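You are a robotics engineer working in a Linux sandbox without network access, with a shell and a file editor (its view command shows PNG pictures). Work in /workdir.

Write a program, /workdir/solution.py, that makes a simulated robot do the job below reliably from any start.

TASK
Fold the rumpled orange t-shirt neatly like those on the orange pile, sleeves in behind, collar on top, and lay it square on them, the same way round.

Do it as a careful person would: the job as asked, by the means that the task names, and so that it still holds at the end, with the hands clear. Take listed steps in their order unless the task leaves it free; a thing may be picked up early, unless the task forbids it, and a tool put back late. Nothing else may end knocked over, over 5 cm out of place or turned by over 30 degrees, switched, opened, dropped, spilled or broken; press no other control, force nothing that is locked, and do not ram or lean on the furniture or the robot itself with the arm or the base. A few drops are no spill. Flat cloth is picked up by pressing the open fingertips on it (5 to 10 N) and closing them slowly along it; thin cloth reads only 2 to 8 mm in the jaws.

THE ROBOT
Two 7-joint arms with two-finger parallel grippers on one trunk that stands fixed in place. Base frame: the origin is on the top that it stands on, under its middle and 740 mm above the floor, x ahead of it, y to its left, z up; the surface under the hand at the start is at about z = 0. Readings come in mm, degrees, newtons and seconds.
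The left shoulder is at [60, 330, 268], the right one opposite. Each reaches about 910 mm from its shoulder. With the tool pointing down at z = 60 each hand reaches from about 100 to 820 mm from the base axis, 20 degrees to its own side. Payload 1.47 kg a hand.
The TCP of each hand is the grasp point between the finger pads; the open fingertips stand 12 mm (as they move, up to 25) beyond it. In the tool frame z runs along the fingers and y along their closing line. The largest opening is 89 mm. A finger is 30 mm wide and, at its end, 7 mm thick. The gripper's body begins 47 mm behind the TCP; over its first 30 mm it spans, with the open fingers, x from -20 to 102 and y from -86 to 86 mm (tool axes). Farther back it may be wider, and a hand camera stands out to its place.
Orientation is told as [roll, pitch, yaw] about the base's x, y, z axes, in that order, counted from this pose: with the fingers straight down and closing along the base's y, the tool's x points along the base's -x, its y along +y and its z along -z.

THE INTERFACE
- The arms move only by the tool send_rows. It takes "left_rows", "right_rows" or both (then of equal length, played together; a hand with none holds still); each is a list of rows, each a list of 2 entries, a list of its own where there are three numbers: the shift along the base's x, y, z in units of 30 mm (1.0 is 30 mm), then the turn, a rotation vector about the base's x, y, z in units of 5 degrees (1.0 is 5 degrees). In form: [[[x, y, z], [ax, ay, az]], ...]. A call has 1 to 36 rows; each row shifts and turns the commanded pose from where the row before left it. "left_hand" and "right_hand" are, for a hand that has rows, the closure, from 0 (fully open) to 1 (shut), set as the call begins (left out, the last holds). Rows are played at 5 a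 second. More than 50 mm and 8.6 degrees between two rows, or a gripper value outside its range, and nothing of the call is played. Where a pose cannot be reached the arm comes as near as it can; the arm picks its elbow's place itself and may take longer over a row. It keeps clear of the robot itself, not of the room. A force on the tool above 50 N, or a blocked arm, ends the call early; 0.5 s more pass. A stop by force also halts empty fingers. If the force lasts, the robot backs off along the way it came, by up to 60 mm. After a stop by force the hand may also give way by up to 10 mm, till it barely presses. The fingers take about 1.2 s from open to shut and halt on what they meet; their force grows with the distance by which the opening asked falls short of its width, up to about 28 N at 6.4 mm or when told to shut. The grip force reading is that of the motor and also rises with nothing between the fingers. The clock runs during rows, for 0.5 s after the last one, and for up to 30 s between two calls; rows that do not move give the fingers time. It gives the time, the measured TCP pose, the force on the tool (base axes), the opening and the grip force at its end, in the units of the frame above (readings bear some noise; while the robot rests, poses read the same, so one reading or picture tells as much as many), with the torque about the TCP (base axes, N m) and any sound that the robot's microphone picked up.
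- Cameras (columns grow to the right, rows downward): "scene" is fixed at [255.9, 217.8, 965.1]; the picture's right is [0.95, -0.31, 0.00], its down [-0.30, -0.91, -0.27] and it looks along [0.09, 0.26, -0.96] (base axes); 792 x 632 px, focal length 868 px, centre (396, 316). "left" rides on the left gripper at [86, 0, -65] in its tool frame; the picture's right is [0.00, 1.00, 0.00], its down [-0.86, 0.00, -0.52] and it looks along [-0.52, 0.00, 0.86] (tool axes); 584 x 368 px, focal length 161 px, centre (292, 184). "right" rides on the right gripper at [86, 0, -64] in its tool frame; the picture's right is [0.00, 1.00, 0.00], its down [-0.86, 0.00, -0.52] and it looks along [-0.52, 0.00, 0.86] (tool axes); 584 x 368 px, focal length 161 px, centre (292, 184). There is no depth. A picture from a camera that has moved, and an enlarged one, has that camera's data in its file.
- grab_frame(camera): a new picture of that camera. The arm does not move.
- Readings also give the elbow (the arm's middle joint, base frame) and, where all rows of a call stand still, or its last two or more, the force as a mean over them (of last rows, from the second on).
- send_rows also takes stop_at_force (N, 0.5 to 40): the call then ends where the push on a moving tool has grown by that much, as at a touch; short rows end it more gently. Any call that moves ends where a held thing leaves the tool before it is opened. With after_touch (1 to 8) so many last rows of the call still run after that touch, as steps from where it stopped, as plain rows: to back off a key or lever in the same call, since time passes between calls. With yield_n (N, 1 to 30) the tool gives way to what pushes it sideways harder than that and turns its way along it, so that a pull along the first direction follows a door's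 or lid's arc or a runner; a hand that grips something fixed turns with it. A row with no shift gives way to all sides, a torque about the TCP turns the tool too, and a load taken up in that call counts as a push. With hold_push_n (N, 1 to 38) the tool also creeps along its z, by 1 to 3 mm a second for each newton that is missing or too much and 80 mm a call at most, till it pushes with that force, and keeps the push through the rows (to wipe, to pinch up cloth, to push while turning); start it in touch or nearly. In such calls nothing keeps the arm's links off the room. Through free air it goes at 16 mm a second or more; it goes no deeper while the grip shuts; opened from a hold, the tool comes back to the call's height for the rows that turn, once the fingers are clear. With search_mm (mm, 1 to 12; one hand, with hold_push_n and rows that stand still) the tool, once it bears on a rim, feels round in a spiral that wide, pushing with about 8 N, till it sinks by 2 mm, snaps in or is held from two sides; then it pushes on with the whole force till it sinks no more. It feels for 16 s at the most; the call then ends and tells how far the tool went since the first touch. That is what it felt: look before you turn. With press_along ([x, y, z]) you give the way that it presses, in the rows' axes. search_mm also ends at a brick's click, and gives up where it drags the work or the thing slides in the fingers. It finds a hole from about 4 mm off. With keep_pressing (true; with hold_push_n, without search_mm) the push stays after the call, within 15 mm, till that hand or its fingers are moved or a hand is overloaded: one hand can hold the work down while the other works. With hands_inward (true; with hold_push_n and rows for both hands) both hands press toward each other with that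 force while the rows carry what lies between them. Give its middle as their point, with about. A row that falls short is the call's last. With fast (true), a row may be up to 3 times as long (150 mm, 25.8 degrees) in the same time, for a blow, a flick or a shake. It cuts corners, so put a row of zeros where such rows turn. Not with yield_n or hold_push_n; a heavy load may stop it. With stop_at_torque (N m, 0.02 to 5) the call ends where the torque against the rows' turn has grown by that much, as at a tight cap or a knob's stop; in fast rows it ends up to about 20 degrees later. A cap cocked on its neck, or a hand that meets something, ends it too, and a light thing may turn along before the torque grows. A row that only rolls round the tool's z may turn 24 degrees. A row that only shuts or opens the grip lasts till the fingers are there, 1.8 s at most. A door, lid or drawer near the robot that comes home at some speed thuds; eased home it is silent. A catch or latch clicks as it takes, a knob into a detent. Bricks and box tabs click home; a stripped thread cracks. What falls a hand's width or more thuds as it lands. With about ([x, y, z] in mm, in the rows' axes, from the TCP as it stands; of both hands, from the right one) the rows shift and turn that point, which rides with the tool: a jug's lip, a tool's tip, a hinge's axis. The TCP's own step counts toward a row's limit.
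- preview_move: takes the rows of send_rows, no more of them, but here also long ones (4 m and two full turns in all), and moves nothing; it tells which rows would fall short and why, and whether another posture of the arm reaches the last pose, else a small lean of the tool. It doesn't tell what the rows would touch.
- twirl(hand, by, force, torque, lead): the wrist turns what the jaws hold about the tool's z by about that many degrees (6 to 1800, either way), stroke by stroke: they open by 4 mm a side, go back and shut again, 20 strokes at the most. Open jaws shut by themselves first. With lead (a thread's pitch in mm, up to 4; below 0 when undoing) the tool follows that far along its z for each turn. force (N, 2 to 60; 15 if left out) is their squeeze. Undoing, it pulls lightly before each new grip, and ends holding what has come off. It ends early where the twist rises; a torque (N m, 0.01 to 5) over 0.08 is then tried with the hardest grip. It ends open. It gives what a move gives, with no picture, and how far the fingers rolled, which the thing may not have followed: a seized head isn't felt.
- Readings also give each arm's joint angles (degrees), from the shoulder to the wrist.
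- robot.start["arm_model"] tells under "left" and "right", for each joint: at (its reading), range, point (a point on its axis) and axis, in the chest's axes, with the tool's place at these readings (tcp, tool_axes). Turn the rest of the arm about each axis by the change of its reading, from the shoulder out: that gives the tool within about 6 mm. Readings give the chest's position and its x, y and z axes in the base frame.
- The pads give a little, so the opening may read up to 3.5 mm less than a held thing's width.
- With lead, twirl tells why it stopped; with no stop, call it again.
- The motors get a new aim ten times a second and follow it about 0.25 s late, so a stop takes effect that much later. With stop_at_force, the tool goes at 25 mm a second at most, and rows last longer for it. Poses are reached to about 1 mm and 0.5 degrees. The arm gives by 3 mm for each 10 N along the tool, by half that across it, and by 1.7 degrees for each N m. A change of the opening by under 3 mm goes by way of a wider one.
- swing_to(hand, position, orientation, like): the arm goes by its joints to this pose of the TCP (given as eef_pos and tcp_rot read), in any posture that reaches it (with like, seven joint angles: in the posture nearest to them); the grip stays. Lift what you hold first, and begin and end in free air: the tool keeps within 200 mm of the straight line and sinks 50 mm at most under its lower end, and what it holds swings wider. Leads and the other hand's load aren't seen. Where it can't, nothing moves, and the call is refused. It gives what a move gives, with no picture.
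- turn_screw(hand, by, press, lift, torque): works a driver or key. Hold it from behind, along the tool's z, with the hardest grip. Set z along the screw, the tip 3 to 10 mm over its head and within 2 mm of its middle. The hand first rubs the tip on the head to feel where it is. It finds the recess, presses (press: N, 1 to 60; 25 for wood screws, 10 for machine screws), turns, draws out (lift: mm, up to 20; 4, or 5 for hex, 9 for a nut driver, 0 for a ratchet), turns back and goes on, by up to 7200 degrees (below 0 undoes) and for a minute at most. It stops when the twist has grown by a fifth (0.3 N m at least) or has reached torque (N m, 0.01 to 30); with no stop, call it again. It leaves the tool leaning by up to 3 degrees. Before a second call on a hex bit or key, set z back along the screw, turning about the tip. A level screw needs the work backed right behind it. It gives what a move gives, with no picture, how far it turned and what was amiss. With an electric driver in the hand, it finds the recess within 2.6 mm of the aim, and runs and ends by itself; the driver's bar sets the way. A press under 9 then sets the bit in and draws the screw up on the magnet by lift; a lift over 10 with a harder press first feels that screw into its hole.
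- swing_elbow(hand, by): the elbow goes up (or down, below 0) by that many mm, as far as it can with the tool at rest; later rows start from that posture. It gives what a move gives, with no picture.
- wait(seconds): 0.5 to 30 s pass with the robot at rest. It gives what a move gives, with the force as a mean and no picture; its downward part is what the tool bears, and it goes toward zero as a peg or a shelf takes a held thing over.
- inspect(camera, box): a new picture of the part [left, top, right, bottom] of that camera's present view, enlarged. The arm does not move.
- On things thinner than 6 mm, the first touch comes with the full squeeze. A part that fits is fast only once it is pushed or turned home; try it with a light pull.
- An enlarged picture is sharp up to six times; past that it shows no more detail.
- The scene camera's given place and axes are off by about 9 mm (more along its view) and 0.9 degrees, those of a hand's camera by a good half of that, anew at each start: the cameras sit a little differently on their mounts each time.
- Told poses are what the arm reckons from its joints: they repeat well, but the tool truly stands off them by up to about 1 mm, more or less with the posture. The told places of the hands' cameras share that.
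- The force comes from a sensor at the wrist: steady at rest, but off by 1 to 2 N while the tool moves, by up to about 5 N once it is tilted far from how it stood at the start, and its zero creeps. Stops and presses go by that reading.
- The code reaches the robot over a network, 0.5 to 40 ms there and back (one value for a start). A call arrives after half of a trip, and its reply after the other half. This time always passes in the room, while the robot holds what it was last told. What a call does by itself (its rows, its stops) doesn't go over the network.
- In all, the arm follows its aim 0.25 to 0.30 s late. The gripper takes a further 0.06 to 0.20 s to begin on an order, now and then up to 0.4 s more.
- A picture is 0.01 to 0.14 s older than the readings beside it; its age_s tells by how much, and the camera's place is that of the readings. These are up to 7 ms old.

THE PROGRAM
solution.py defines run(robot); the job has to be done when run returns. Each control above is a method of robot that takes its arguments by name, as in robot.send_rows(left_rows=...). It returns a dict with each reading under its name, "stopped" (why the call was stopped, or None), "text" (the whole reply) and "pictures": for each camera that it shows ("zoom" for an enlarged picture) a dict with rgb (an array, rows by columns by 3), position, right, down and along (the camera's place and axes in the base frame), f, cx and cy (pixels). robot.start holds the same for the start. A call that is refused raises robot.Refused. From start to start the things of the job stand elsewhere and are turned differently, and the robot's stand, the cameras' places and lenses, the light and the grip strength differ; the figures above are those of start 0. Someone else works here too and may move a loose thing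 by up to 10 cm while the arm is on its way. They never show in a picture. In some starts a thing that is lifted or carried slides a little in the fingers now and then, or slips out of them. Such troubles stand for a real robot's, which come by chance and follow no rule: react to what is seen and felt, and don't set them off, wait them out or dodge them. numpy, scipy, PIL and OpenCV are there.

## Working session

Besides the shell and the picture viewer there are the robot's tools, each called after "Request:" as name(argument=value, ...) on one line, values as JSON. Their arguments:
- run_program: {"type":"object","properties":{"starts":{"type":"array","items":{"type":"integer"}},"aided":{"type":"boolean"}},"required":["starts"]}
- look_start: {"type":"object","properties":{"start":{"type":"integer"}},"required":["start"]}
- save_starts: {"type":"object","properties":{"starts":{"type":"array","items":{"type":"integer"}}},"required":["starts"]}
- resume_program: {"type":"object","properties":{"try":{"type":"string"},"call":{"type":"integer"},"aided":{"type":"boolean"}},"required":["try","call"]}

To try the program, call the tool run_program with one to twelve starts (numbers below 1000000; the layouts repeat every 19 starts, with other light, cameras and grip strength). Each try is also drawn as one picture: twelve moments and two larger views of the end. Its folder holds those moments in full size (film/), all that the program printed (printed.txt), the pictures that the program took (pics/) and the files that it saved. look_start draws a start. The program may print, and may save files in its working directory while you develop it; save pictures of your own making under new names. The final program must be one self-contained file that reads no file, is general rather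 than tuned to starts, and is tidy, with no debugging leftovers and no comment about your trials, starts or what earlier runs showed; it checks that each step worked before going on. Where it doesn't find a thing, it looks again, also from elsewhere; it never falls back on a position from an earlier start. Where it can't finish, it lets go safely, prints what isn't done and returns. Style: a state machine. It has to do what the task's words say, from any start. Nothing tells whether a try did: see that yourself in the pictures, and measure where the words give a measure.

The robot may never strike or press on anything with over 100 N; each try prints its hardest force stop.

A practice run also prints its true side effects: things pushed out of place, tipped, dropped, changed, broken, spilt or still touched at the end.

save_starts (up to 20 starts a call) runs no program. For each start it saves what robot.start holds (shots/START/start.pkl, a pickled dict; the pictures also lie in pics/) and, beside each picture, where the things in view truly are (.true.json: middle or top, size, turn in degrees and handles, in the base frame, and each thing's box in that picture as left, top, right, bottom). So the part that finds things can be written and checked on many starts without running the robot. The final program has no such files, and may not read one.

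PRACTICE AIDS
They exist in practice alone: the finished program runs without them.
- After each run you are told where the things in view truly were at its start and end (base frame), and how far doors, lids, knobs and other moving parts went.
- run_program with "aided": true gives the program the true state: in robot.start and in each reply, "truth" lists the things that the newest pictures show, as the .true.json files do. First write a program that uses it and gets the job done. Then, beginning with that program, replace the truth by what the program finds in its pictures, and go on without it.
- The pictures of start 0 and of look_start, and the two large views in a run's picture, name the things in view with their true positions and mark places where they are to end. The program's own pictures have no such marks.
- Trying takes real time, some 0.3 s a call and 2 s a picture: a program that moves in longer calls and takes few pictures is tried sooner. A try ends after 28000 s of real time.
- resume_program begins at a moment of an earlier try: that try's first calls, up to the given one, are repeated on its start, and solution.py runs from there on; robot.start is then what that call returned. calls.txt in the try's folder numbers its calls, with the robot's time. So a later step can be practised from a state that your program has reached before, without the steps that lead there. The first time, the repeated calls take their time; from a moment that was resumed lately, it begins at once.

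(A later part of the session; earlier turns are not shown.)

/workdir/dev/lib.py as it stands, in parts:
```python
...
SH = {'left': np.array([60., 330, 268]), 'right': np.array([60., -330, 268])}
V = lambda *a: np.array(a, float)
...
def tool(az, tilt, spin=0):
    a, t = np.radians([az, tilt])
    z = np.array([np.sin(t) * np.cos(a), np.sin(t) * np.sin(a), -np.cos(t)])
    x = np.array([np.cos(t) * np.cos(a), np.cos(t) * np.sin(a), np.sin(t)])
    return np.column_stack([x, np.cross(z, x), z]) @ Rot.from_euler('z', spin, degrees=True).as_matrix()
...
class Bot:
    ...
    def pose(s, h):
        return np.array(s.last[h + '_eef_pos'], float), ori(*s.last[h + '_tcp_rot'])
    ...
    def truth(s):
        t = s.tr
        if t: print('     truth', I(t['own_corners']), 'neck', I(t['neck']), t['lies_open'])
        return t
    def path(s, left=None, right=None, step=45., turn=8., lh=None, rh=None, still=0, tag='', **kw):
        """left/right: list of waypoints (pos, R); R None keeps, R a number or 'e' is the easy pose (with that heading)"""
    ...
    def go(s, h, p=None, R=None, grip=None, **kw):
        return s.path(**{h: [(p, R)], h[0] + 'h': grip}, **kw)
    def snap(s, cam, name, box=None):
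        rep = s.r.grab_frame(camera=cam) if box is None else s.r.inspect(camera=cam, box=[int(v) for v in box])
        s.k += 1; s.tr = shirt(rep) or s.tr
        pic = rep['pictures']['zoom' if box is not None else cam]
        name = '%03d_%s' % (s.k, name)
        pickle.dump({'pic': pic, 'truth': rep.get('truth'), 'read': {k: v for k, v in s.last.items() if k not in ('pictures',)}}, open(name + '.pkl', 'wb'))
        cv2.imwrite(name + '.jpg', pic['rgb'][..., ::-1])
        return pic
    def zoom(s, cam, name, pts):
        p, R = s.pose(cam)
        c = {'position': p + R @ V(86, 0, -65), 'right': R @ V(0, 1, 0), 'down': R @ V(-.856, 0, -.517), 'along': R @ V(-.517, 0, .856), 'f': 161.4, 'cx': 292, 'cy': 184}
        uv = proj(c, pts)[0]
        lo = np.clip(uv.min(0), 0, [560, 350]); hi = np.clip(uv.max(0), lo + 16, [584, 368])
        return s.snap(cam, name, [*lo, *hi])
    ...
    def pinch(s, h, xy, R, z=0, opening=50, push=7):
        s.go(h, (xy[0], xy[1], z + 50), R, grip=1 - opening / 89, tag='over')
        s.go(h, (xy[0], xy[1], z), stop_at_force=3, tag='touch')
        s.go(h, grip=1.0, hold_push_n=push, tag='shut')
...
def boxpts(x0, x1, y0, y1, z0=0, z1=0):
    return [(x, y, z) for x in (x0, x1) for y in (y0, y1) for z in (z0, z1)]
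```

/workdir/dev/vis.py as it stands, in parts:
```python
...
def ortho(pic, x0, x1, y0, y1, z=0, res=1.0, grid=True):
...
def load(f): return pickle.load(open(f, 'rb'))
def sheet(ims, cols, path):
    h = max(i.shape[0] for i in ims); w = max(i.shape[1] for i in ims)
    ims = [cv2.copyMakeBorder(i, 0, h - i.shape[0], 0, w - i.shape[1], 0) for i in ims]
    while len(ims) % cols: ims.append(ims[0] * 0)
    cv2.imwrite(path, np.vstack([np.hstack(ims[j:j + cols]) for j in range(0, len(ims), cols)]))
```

```bash
cd /workdir/dev; cut -c1-200 ../runs/007_start0/log.txt; python3 -c "
from vis import *
import glob
ims=[]
for n in range(3):
    d='../runs/007_start%d/'%n
    for pat in ('laid2','flat'):
        ims.append(cv2.imread(glob.glob(d+'*_'+pat+'.jpg')[0]))
sheet(ims,2,'../pics/b.jpg')"
```

```text
#1 2r 4.6s ready | L [450, 480, 400] F[-0.1, -0.1, 0.2] w88.7 ex60 | R [450, -50, 400] F[-0.2, 0.2, 0.2] w88.7 ex112
#2 3r 6.4s  | L [304, 464, 200] F[-0.1, 0.0, 0.1] w39.5 ex-33
#3 7r 7.8s over | L [303, 464, 51] F[0.1, -0.2, 0.0] w39.5 ex58
#4 14r 9.6s touch | L [305, 464, 31] F[0.6, 0.4, 2.0] w40.1 ex81
     ! stopped in row 2 (left hand): the force on the tool changed by as much as was asked; the commanded pose now lies on the row's line, as far along as the tool got
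#5 24r 11.3s shut | L [305, 464, 31] F[0.9, -0.4, 7.4] w6.8 ex80
#6 49r 15.7s lift | L [499, 400, 647] F[-0.6, 0.0, -0.7] w6.5 ex65
     truth [[499, 454, 500], [524, 417, 534], [508, 403, 621], [616, 475, 266]] neck [496, 449, 408] 0.09
#7 73r 19.8s lay | L [450, 599, 236] F[0.1, 0.0, -0.6] w6.1 ex105 | R [480, 200, 351] F[0.2, 0.0, 0.1] w88.7 ex138
     truth [[439, 651, 47], [460, 614, 98], [446, 596, 208], [588, 378, 10]] neck [427, 549, 2] 0.23
#9 85r 21.9s  | R [561, 342, 200] F[0.0, 0.3, -0.2] w40.1 ex239
     ! right hand out of reach, approached as far as the arm can: row 6 (row 6: the arm is stretched; short by 32.0 mm and 2.0 degrees)
#10 91r 22.6s over | R [561, 343, 190] F[-0.1, 0.2, 0.0] w40.1 ex239
     ! right hand out of reach, approached as far as the arm can: row 1 (row 1: the arm is stretched; short by 30.0 mm and 0.0 degrees)
#11 97r 23.7s touch | R [562, 345, 179] F[-0.1, 0.4, 0.0] w40.1 ex239
     ! right hand out of reach, approached as far as the arm can: row 1 (row 1: the arm is stretched; short by 29.0 mm and 0.0 degrees)
#12 105r 25.1s shut | R [562, 345, 178] F[0.2, 0.3, -0.1] w0.0 ex239
#13 129r 28.7s raise | L [500, 602, 519] F[-0.3, 0.1, -0.7] w6.1 ex130 | R [500, 201, 520] F[0.0, 0.2, 0.1] w0.0 ex151
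     truth [[474, 668, 359], [514, 640, 392], [501, 604, 491], [629, 663, 111]] neck [493, 665, 262] 0.1
#14 148r 31.7s stretch | L [500, 660, 520] F[-0.3, 0.1, -0.6] w6.1 ex164 | R [500, 140, 520] F[0.2, 0.3, -0.1] w0.0 ex120
     truth [[475, 727, 358], [514, 698, 392], [501, 662, 492], [631, 719, 111]] neck [495, 727, 263] 0.1
#16 194r 37.7s lay | L [590, 726, 51] F[-0.5, 0.2, 1.0] w5.1 ex277 | R [589, 214, 50] F[0.0, 0.0, -0.1] w0.0 ex257
     truth [[486, 789, 60], [516, 764, 35], [585, 724, 23], [262, 814, 9]] neck [387, 784, 46] 0.32
#17 205r 39.3s  | L [589, 726, 50] F[0.1, 0.3, 0.1] w53.6 ex277 | R [589, 214, 50] F[0.1, 0.1, 0.0] w53.2 ex257
#18 218r 43.0s look | L [420, 470, 600] F[-0.6, 0.0, 0.1] w53.6 ex-47 | R [449, -100, 400] F[0.1, -0.1, 0.2] w53.2 ex89
     truth [[488, 794, 58], [511, 769, 36], [595, 724, 38], [262, 814, 9]] neck [389, 814, 31] 0.32
```

View /workdir/pics/b.jpg

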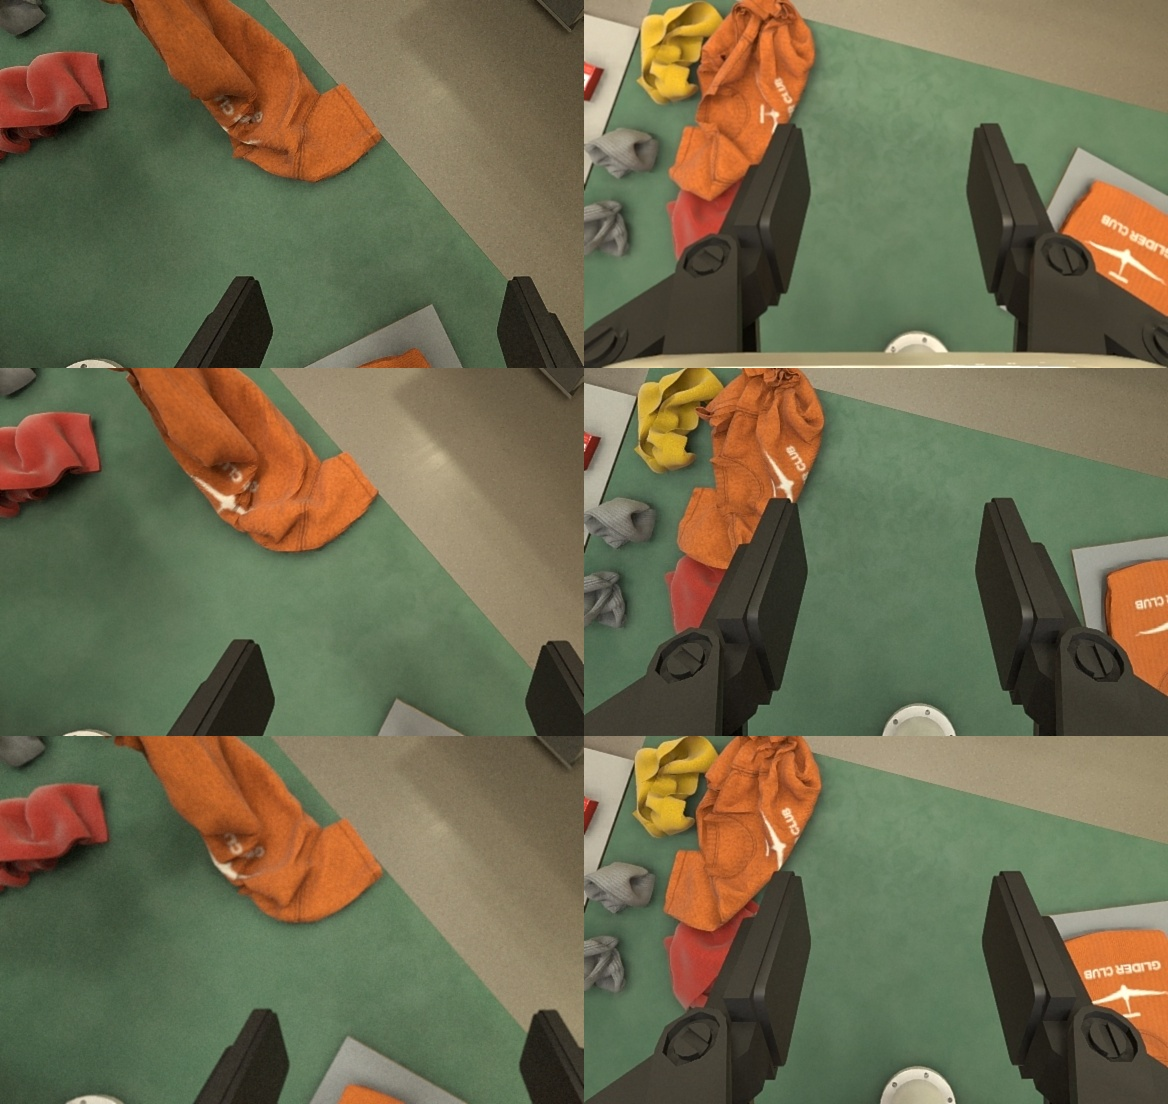

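```bash
cd /workdir/dev; sed -n 16,20p ../runs/006_start2/calls.txt; cat > e4.py <<'EOF'
def top(b, name):
    b.path(left=[((480, 560, 300), 'e'), ((420, 470, 600), tool(15, 25))], right=[((480, 100, 300), 'e'), ((450, -100, 400), 'e')], tag='look', lh=0, rh=0)
    b.zoom('left', name, boxpts(100, 620, 200, 740))
    return b.truth()
def run(robot):
    b = Bot(robot)
    b.snap('right', 'r')
    p = V(*b.tr['own_corners'][3]) + V(0, 12, 0)
    b.go('right', (p[0], p[1], 150), tool(60, 30), grip=0.55)
    b.pinch('right', p, None, opening=40)
    b.path(left=[((470, 640, 400), 'e'), ((500, 600, 520), 'e')], right=[((470, 280, 250), 'e'), ((500, 200, 520), 'e')], tag='raise')
    b.truth()
    b.path(left=[((500, 660, 520), None)], right=[((500, 140, 520), None)], stop_at_force=3, tag='stretch')
    b.truth(); b.snap('scene', 's')
    pl, pr = b.pose('left')[0], b.pose('right')[0]; w = pl[1] - pr[1] - 8
    yl, yr = 470 + w / 2, 470 - w / 2
    b.path(left=[((240, yl, 500), 'e'), ((240, yl, 400), 'e'), ((590, yl, 50), 'e')], right=[((240, yr, 500), 'e'), ((240, yr, 400), 'e'), ((590, yr, 50), 'e')], tag='lay', step=35)
    b.truth()
    b.path(left=[(None, None)], right=[(None, None)], lh=0.4, rh=0.4)
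    top(b, 'flat')
EOF
cat lib.py e4.py > ../solution.py
```

```text
16 40.7 s inspect
17 45.4 s send_rows
18 45.5 s inspect
19 47.4 s send_rows
20 49.1 s send_rows
```

Request:
resume_program(try="006_start2", call=18, aided=true)

```text
start 2: the program ran to its end; ended at 71 s after 12 calls; force stops 0; side effects: none; picture: runs/008_start2/film.png
truly, at the start (base frame, mm): orange t-shirt middle [392.0, 481.0, 35.0], its own corners (two of the hem, then the upper outer ends) [[397.0, 562.0, 2.0], [415.0, 486.0, 1.0], [294.0, 464.0, 1.0], [465.0, 542.0, 3.0]], the middle of its top edge [339.0, 390.0, 2.0], 17% lying open; folded orange t-shirt middle [315.0, 50.0, 40.0], turned 113.0 degrees; folded orange t-shirt middle [307.0, 40.0, 19.0], turned 110.0 degrees; shirt board middle [311.0, 45.0, 5.0], turned 112.0 degrees
truly, at the end (base frame, mm): orange t-shirt middle [528.0, 465.0, -2.0], its own corners (two of the hem, then the upper outer ends) [[324.0, 282.0, 2.0], [307.0, 625.0, 2.0], [625.0, 724.0, -7.0], [621.0, 242.0, -34.0]], the middle of its top edge [506.0, 475.0, 6.0], 66% lying open; folded orange t-shirt middle [315.0, 50.0, 40.0], turned 113.0 degrees; folded orange t-shirt middle [307.0, 40.0, 19.0], turned 110.0 degrees; shirt board middle [311.0, 45.0, 5.0], turned 112.0 degrees
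```

```bash
cd /workdir/dev; cut -c1-200 ../runs/008_start2/log.txt; python3 -c "
from vis import *
import glob
d='../runs/008_start2/'
p=load(glob.glob(d+'*flat.pkl')[0])['pic']
sheet([ortho(p,100,700,180,780,res=.9),cv2.imread(glob.glob(d+'*_s.jpg')[0])],2,'../pics/b.jpg')"
```

```text
#2 11r 47.6s  | R [450, 303, 150] F[0.7, 0.4, 0.8] w40.5 ex190
#3 17r 49.0s over | R [451, 302, 49] F[0.5, 0.8, 1.0] w40.5 ex206
#4 25r 50.6s touch | R [452, 303, 30] F[0.6, 0.5, 1.7] w40.7 ex209
     ! stopped in row 2 (right hand): the force on the tool changed by as much as was asked; the commanded pose now lies on the row's line, as far along as the tool got
#5 39r 52.8s shut | R [454, 307, 30] F[-0.5, -0.4, 8.0] w3.9 ex211
#6 63r 56.5s raise | L [499, 601, 519] F[0.4, -0.3, -0.1] w4.8 ex125 | R [500, 198, 514] F[0.4, 0.9, 1.3] w3.7 ex150
     truth [[529, 202, 192], [519, 543, 145], [490, 595, 499], [496, 194, 490]] neck [502, 414, 350] 0.17
#7 79r 59.1s stretch | L [500, 640, 519] F[0.2, -2.9, 0.3] w3.9 ex148 | R [499, 161, 518] F[0.8, 3.3, 1.3] w3.7 ex132
     ! stopped in row 2 (right hand): the force on the tool changed by as much as was asked; the commanded pose now lies on the row's line, as far along as the tool got
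     truth [[517, 212, 203], [529, 548, 174], [491, 634, 500], [495, 157, 494]] neck [516, 410, 396] 0.14
#9 128r 64.9s lay | L [590, 706, 51] F[0.3, -1.3, 0.8] w3.9 ex266 | R [589, 235, 52] F[0.5, 2.4, 1.0] w3.7 ex257
     truth [[320, 284, 2], [306, 625, 2], [578, 697, 36], [580, 226, 30]] neck [505, 474, 6] 0.64
#10 143r 67.4s  | L [590, 706, 50] F[0.3, 0.0, 0.6] w52.9 ex266 | R [591, 234, 52] F[0.5, 0.6, 0.6] w53.1 ex257
#11 153r 71.1s look | L [419, 470, 601] F[0.3, 0.0, 0.6] w88.8 ex14 | R [449, -100, 400] F[0.1, 0.0, -0.1] w88.8 ex89
     truth [[324, 282, 2], [307, 625, 2], [625, 724, -7], [621, 242, -34]] neck [506, 475, 6] 0.66
```

View /workdir/pics/b.jpg

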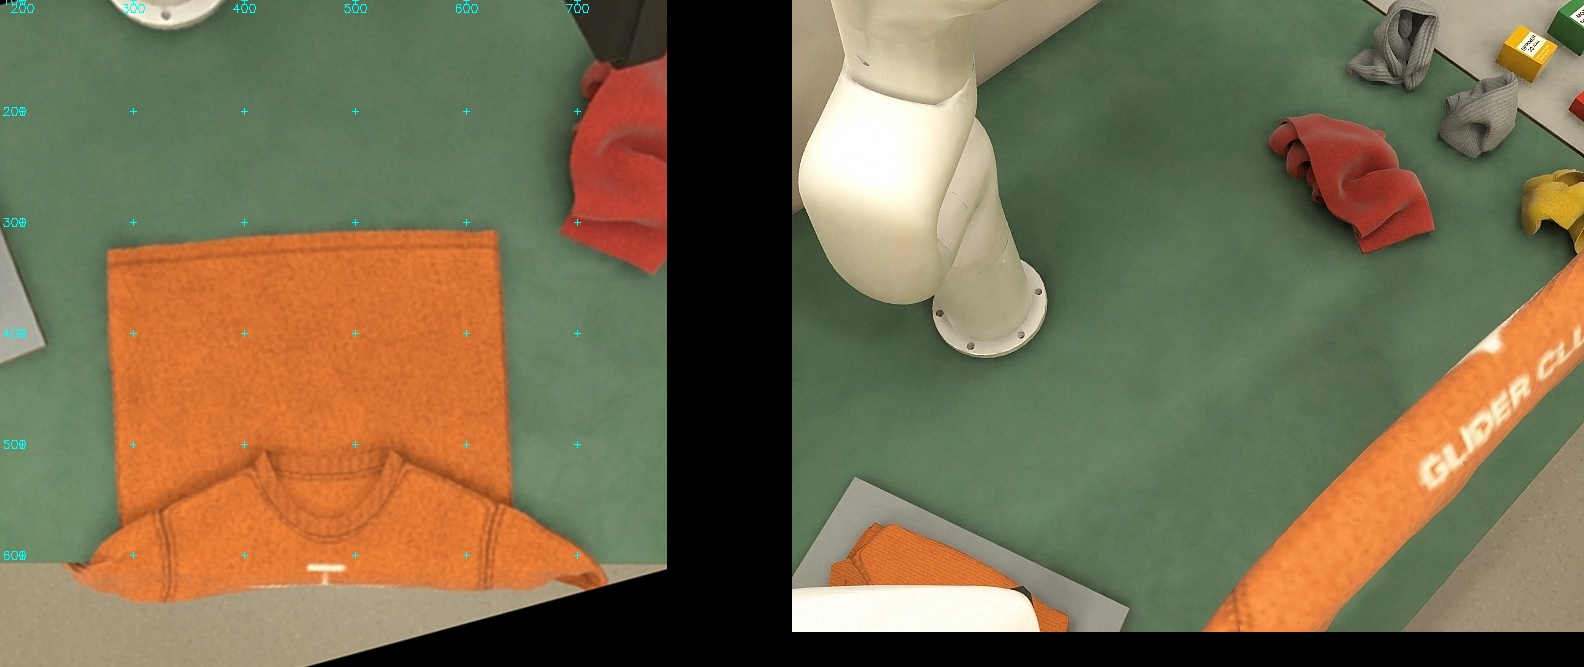

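```bash
cd /workdir/dev; cat > e5.py <<'EOF'
def top(b, name):
    b.go('left', (440, 480, 590), tool(15, 22), tag='look', grip=0)
    b.zoom('left', name, boxpts(100, 640, 200, 780))
    return b.truth()
def run(robot):
    b = Bot(robot)
    b.path(left=[((260, 750, 360), 'e'), ((540, 750, 50), 'e')], right=[((260, 200, 360), 'e'), ((540, 200, 50), 'e')], tag='lay')
    b.go('left', grip=0.4)
    b.go('left', (530, 700, 200), 'e')
    t = top(b, 'diag')
    p = V(*t['own_corners'][3]); u = V(*t['centre']) - p; u[2] = 0; u /= np.linalg.norm(u); p = p + 15 * u
    b.go('left', (p[0] + 80, p[1], 250), 'e', grip=0.55)
    b.pinch('left', p, 'e', opening=40)
    b.path(left=[((330, 520, 250), 'e'), ((430, 580, 560), 'e')], right=[((480, 220, 200), 'e'), ((430, 260, 490), 'e')], tag='raise')
    b.truth()
    b.path(left=[((430, 630, 560), None)], right=[((430, 230, 490), None)], stop_at_force=2.5, tag='stretch')
    b.truth(); b.snap('scene', 's')
    pl, pr = b.pose('left')[0], b.pose('right')[0]; w = pl[1] - pr[1] - 10
    yr = 255; yl = yr + w
    b.path(left=[((190, yl, 530), 'e'), ((220, yl, 470), 'e'), ((500, yl, 180), 'e'), ((620, yl, 35), 'e')],
           right=[((220, yr, 460), 'e'), ((230, yr, 400), 'e'), ((480, yr, 120), 'e'), ((555, yr, 35), 'e')], tag='lay', step=35)
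    b.truth()
    b.path(left=[(None, None)], right=[(None, None)], lh=0.5, rh=0.5)
    b.path(left=[((600, yl, 120), 'e')], right=[((520, 150, 150), 'e')])
    top(b, 'flat')
EOF
cat lib.py e5.py > ../solution.py
```

```text
(no output)
```

Request:
resume_program(try="006_start2", call=24, aided=true)

```text
start 2: the program ran to its end; ended at 101 s after 17 calls; force stops 0; side effects: none; picture: runs/009_start2/film.png
truly, at the start (base frame, mm): orange t-shirt middle [392.0, 481.0, 35.0], its own corners (two of the hem, then the upper outer ends) [[397.0, 562.0, 2.0], [415.0, 486.0, 1.0], [294.0, 464.0, 1.0], [465.0, 542.0, 3.0]], the middle of its top edge [339.0, 390.0, 2.0], 17% lying open; folded orange t-shirt middle [315.0, 50.0, 40.0], turned 113.0 degrees; folded orange t-shirt middle [307.0, 40.0, 19.0], turned 110.0 degrees; shirt board middle [311.0, 45.0, 5.0], turned 112.0 degrees
truly, at the end (base frame, mm): orange t-shirt middle [452.0, 482.0, 2.0], its own corners (two of the hem, then the upper outer ends) [[549.0, 261.0, 20.0], [355.0, 241.0, 11.0], [190.0, 520.0, 1.0], [614.0, 619.0, -82.0]], the middle of its top edge [412.0, 680.0, 2.0], 77% lying open; folded orange t-shirt middle [315.0, 50.0, 40.0], turned 113.0 degrees; folded orange t-shirt middle [307.0, 40.0, 19.0], turned 110.0 degrees; shirt board middle [311.0, 45.0, 5.0], turned 112.0 degrees
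```

```bash
cd /workdir/dev; cut -c1-200 ../runs/009_start2/log.txt; cat > show.py <<'EOF'
import sys, glob
from vis import *
ims = []
for a in sys.argv[2:]:
    run, pat = a.split(':')
    for f in sorted(glob.glob('/workdir/runs/%s/*%s.pkl' % (run, pat))):
        raw = pat.endswith('_s') or pat.endswith('raw')
        p = load(f)['pic']
        im = cv2.resize(p['rgb'][..., ::-1], (620, int(620 * p['rgb'].shape[0] / p['rgb'].shape[1]))) if raw else ortho(p, 100, 660, 180, 800, res=1.)
        cv2.putText(im, f.split('runs/')[1][:-4], (30, 30), 0, .5, (255, 255, 255), 1)
        ims.append(im)
sheet(ims, min(int(sys.argv[1]), len(ims)), '/workdir/pics/b.jpg')
EOF
python3 show.py 3 009_start2:diag 009_start2:flat 009_start2:_s
```

```text
#1 21r 64.0s lay | L [541, 751, 51] F[0.3, -1.9, 0.5] w3.9 ex251 | R [540, 200, 52] F[0.2, 2.5, 1.1] w2.3 ex242
#2 29r 65.3s  | L [540, 751, 50] F[0.1, 0.1, 0.4] w53.1 ex251
#3 39r 67.5s  | L [530, 700, 200] F[0.2, 0.0, 0.7] w53.1 ex203
#4 53r 70.2s look | L [439, 479, 589] F[0.3, -0.2, 0.2] w88.8 ex39
     truth [[528, 184, 28], [410, 435, 2], [611, 739, 10], [260, 376, 8]] neck [365, 633, 3] 0.63
#6 69r 73.4s  | L [355, 382, 252] F[0.4, -0.2, 0.2] w40.5 ex-38
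#7 76r 75.0s over | L [274, 383, 50] F[0.4, 0.2, 0.3] w40.5 ex14
#8 84r 76.8s touch | L [274, 383, 28] F[0.5, 0.3, 2.1] w40.5 ex42
     ! stopped in row 2 (left hand): the force on the tool changed by as much as was asked; the commanded pose now lies on the row's line, as far along as the tool got
#9 116r 82.3s shut | L [274, 382, 29] F[0.8, -1.0, 6.1] w4.4 ex38
#10 135r 85.8s raise | L [429, 580, 558] F[0.3, -0.4, -0.5] w4.4 ex96 | R [430, 261, 490] F[0.6, 0.9, 1.4] w2.3 ex146
     truth [[427, 256, 462], [441, 267, 201], [509, 599, 49], [424, 577, 540]] neck [409, 641, 297] 0.15
#11 146r 88.2s stretch | L [430, 614, 559] F[0.1, -2.4, -0.6] w4.4 ex116 | R [430, 239, 489] F[1.0, 3.1, 1.6] w2.3 ex136
     ! stopped in row 2 (left hand): the force on the tool changed by as much as was asked; the commanded pose now lies on the row's line, as far along as the tool got
     truth [[427, 235, 461], [439, 248, 228], [449, 540, 56], [425, 611, 542]] neck [458, 662, 295] 0.12
#13 181r 94.3s lay | L [619, 619, 35] F[-0.1, -1.2, 0.0] w4.4 ex273 | R [554, 255, 35] F[0.8, 2.1, 0.9] w2.3 ex250
     truth [[546, 245, 10], [354, 241, 11], [190, 519, 1], [612, 616, 19]] neck [409, 680, 2] 0.76
#14 190r 96.1s  | L [619, 620, 35] F[0.4, 0.2, 0.1] w44.4 ex273 | R [555, 255, 36] F[0.9, 0.6, 0.6] w43.9 ex251
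#15 198r 98.2s  | L [600, 620, 120] F[0.4, 0.1, 0.3] w44.4 ex240 | R [520, 150, 149] F[0.2, 0.1, -0.2] w43.9 ex234
#16 200r 101.2s look | L [441, 479, 590] F[1.3, 0.2, -0.1] w88.3 ex40
     truth [[549, 261, 20], [355, 241, 11], [190, 520, 1], [614, 619, -82]] neck [412, 680, 2] 0.77
```

View /workdir/pics/b.jpg

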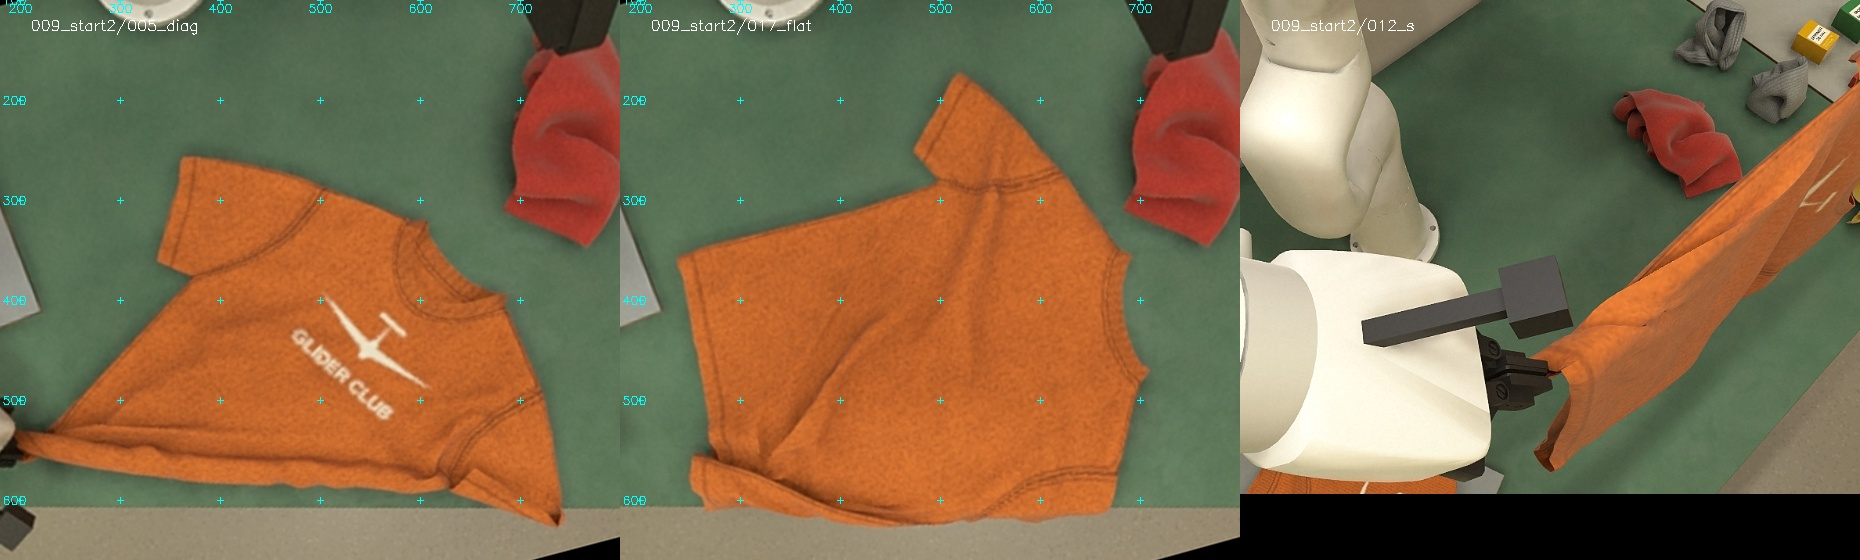

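```bash
cd /workdir/dev; cat >> lib.py <<'EOF'
def flat(h, p, heading, dmax=610):
    best = None
    for t in range(-30, 66, 2):
        R = tool(heading, t); z = R[:, 2]
        k = np.array(p, float) - 247 * z - SH[h]
        n = k - z * (k @ z); w = k - 76 * n / np.linalg.norm(n); d = np.linalg.norm(w)
        up = np.degrees(np.arctan2(np.hypot(*w[:2]), w[2]) - np.arccos(np.clip((297.7 ** 2 + d * d - 351.2 ** 2) / (2 * 297.7 * d), -1, 1)))
        c = abs(t) + 3 * max(0, d - dmax) + 10 * max(0, -22 - up) + max(0, 190 - d)
        if best is None or c < best[0]: best = (c, R)
    return best[1]
def tipz(R, opening=40):
    return 23 * -R[2, 2] + 12 * abs(R[2, 0])
def tcp_for(tip, R):
    """TCP position that puts the lowest fingertip edge at tip"""
    low = 23 * R[:, 2] - 12 * R[:, 0] * np.clip(R[2, 0] * 6, -1, 1)
    return np.array(tip, float) - low
def pinch2(b, **spots):
    """spots: hand -> (xy, heading, z)"""
    Rs = {h: flat(h, (*s[0], 25), s[1]) for h, s in spots.items()}
    g = {h[0] + 'h': 0.55 for h in spots}
    b.path(**{h: [(tcp_for((*s[0], 70), Rs[h]), Rs[h]), (tcp_for((*s[0], s[2] + 8), Rs[h]), Rs[h])] for h, s in spots.items()}, **g, tag='over', step=35)
    b.path(**{h: [(None, None)] for h in spots}, still=4, hold_push_n=6, tag='press')
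    b.path(**{h: [(None, None)] for h in spots}, hold_push_n=6, **{h[0] + 'h': 1.0 for h in spots}, tag='shut')
def tips(h, pts, heading):
    out = []
    for p in pts:
        R = flat(h, V(*p) + V(0, 0, 25), heading); out.append((tcp_for(p, R), R))
    return out
EOF
cat > e6.py <<'EOF'
def top(b, name):
    b.go('left', (440, 480, 590), tool(15, 22), tag='look', grip=0)
    b.zoom('left', name, boxpts(100, 640, 200, 780))
    return b.truth()
def run(robot):
    b = Bot(robot)
    b.path(left=[((330, 540, 250), tool(60, 0))], right=[((400, 200, 200), tool(65, 15))])
    pinch2(b, left=((195, 522), 70, 0), right=((370, 255), 75, 0))
    b.truth()
    b.path(left=tips('left', [(330, 545, 220), (500, 560, 540)], 50), right=tips('right', [(400, 250, 170), (500, 250, 460)], 65), tag='raise')
    b.truth()
    b.path(left=[(b.pose('left')[0] + V(0, 40, 0), None)], stop_at_force=2, tag='stretch')
    b.truth(); b.snap('scene', 's')
    yr = 260; yl = yr + b.pose('left')[0][1] - b.pose('right')[0][1] - 10
    b.path(left=tips('left', [(610, yl, 520), (570, yl, 470)], 40) + tips('left', [(250, yl, 170), (120, yl, 60)], 70), right=tips('right', [(580, yr, 430), (560, yr, 380), (270, yr, 90), (200, yr, 25)], 65), tag='lay', step=35)
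    b.truth(); b.snap('scene', 's')
    b.path(left=tips('left', [(190, yl, 105), (300, yl, 90), (385, yl, 15)], 70), right=tips('right', [(230, yr, 50), (275, yr, 45), (315, yr, 12)], 70), tag='fold', step=25)
    b.truth(); b.snap('scene', 's')
    b.path(left=[(None, None)], right=[(None, None)], lh=0.7, rh=0.7)
    b.path(left=[(b.pose('left')[0] + V(0, 0, 90), None)], right=[(b.pose('right')[0] + V(0, -30, 90), None)])
    b.go('right', (450, 50, 250), 'e')
    top(b, 'fold1')
EOF
cat lib.py e6.py > ../solution.py; tail -2 ../runs/009_start2/calls.txt
```

```text
40 101.2 s send_rows
41 101.2 s inspect
```

Request:
resume_program(try="009_start2", call=41, aided=true)

```text
start 2: the program ran to its end; ended at 138 s after 16 calls; force stops 0; side effects: none; picture: runs/010_start2/film.png
truly, at the start (base frame, mm): orange t-shirt middle [392.0, 481.0, 35.0], its own corners (two of the hem, then the upper outer ends) [[397.0, 562.0, 2.0], [415.0, 486.0, 1.0], [294.0, 464.0, 1.0], [465.0, 542.0, 3.0]], the middle of its top edge [339.0, 390.0, 2.0], 17% lying open; folded orange t-shirt middle [315.0, 50.0, 40.0], turned 113.0 degrees; folded orange t-shirt middle [307.0, 40.0, 19.0], turned 110.0 degrees; shirt board middle [311.0, 45.0, 5.0], turned 112.0 degrees
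truly, at the end (base frame, mm): orange t-shirt middle [380.0, 495.0, 9.0], its own corners (two of the hem, then the upper outer ends) [[510.0, 281.0, 3.0], [332.0, 258.0, 18.0], [383.0, 615.0, 28.0], [590.0, 537.0, 13.0]], the middle of its top edge [363.0, 678.0, 2.0], 55% lying open; folded orange t-shirt middle [315.0, 50.0, 40.0], turned 113.0 degrees; folded orange t-shirt middle [307.0, 40.0, 19.0], turned 110.0 degrees; shirt board middle [311.0, 45.0, 5.0], turned 112.0 degrees
```

```bash
cd /workdir/dev; cut -c1-200 ../runs/010_start2/log.txt; python3 show.py 2 010_start2:_s 010_start2:fold1
```

```text
#1 1r 104.4s  | L [330, 540, 251] F[0.4, 0.0, 0.3] w88.3 ex0 | R [401, 200, 201] F[0.8, 0.4, 0.2] w43.9 ex161
#2 4r 106.7s over | L [192, 515, 32] F[0.5, 0.0, 0.5] w39.6 ex33 | R [370, 255, 30] F[0.3, 0.2, -0.3] w39.6 ex205
#3 11r 108.2s press | L [193, 515, 27] F[0.2, -0.6, 6.1] w40.0 ex38 | R [371, 257, 26] F[-0.3, -1.1, 6.1] w40.0 ex204
#4 36r 113.8s shut | L [193, 516, 28] F[2.0, 0.2, 5.5] w4.4 ex38 | R [371, 257, 27] F[0.0, -0.5, 6.1] w3.9 ex205
     truth [[550, 259, 25], [366, 237, 5], [194, 520, 8], [618, 618, -81]] neck [411, 681, 2] 0.77
#5 54r 118.1s raise | L [501, 561, 564] F[0.3, -0.3, -0.2] w4.4 ex114 | R [495, 241, 479] F[1.2, 0.8, 1.7] w3.7 ex169
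     truth [[509, 238, 139], [496, 241, 450], [509, 572, 548], [547, 590, 60]] neck [480, 660, 325] 0.11
#6 61r 120.3s stretch | L [500, 601, 563] F[0.3, -1.4, -0.5] w4.4 ex129
     truth [[518, 269, 140], [495, 243, 449], [508, 612, 548], [547, 557, 67]] neck [528, 685, 316] 0.11
#8 88r 126.6s lay | L [120, 609, 83] F[0.7, -1.4, 0.5] w4.4 ex-81 | R [201, 260, 49] F[-0.1, 1.4, 0.4] w3.7 ex136
     truth [[509, 281, 4], [192, 243, 26], [123, 617, 63], [587, 538, 14]] neck [356, 674, 2] 0.79
#10 105r 130.0s fold | L [384, 610, 38] F[-0.8, -2.2, 1.3] w4.4 ex185 | R [315, 260, 36] F[0.2, 1.8, 1.6] w3.7 ex181
     truth [[510, 281, 3], [308, 242, 13], [387, 618, 18], [589, 537, 14]] neck [363, 678, 2] 0.54
#12 115r 132.0s  | L [384, 610, 38] F[0.1, -0.1, 0.4] w26.5 ex185 | R [315, 260, 36] F[0.3, -0.1, -0.2] w26.9 ex181
#13 121r 133.9s  | L [386, 610, 129] F[0.4, 0.3, 0.5] w26.5 ex103 | R [315, 230, 126] F[0.2, 0.0, -0.3] w26.9 ex166
#14 122r 135.7s  | R [449, 50, 250] F[0.2, -0.1, -0.3] w26.9 ex149
#15 123r 138.5s look | L [440, 480, 591] F[0.3, -0.3, 0.2] w88.8 ex27
     truth [[510, 281, 3], [332, 258, 18], [383, 615, 28], [590, 537, 13]] neck [363, 678, 2] 0.55
```

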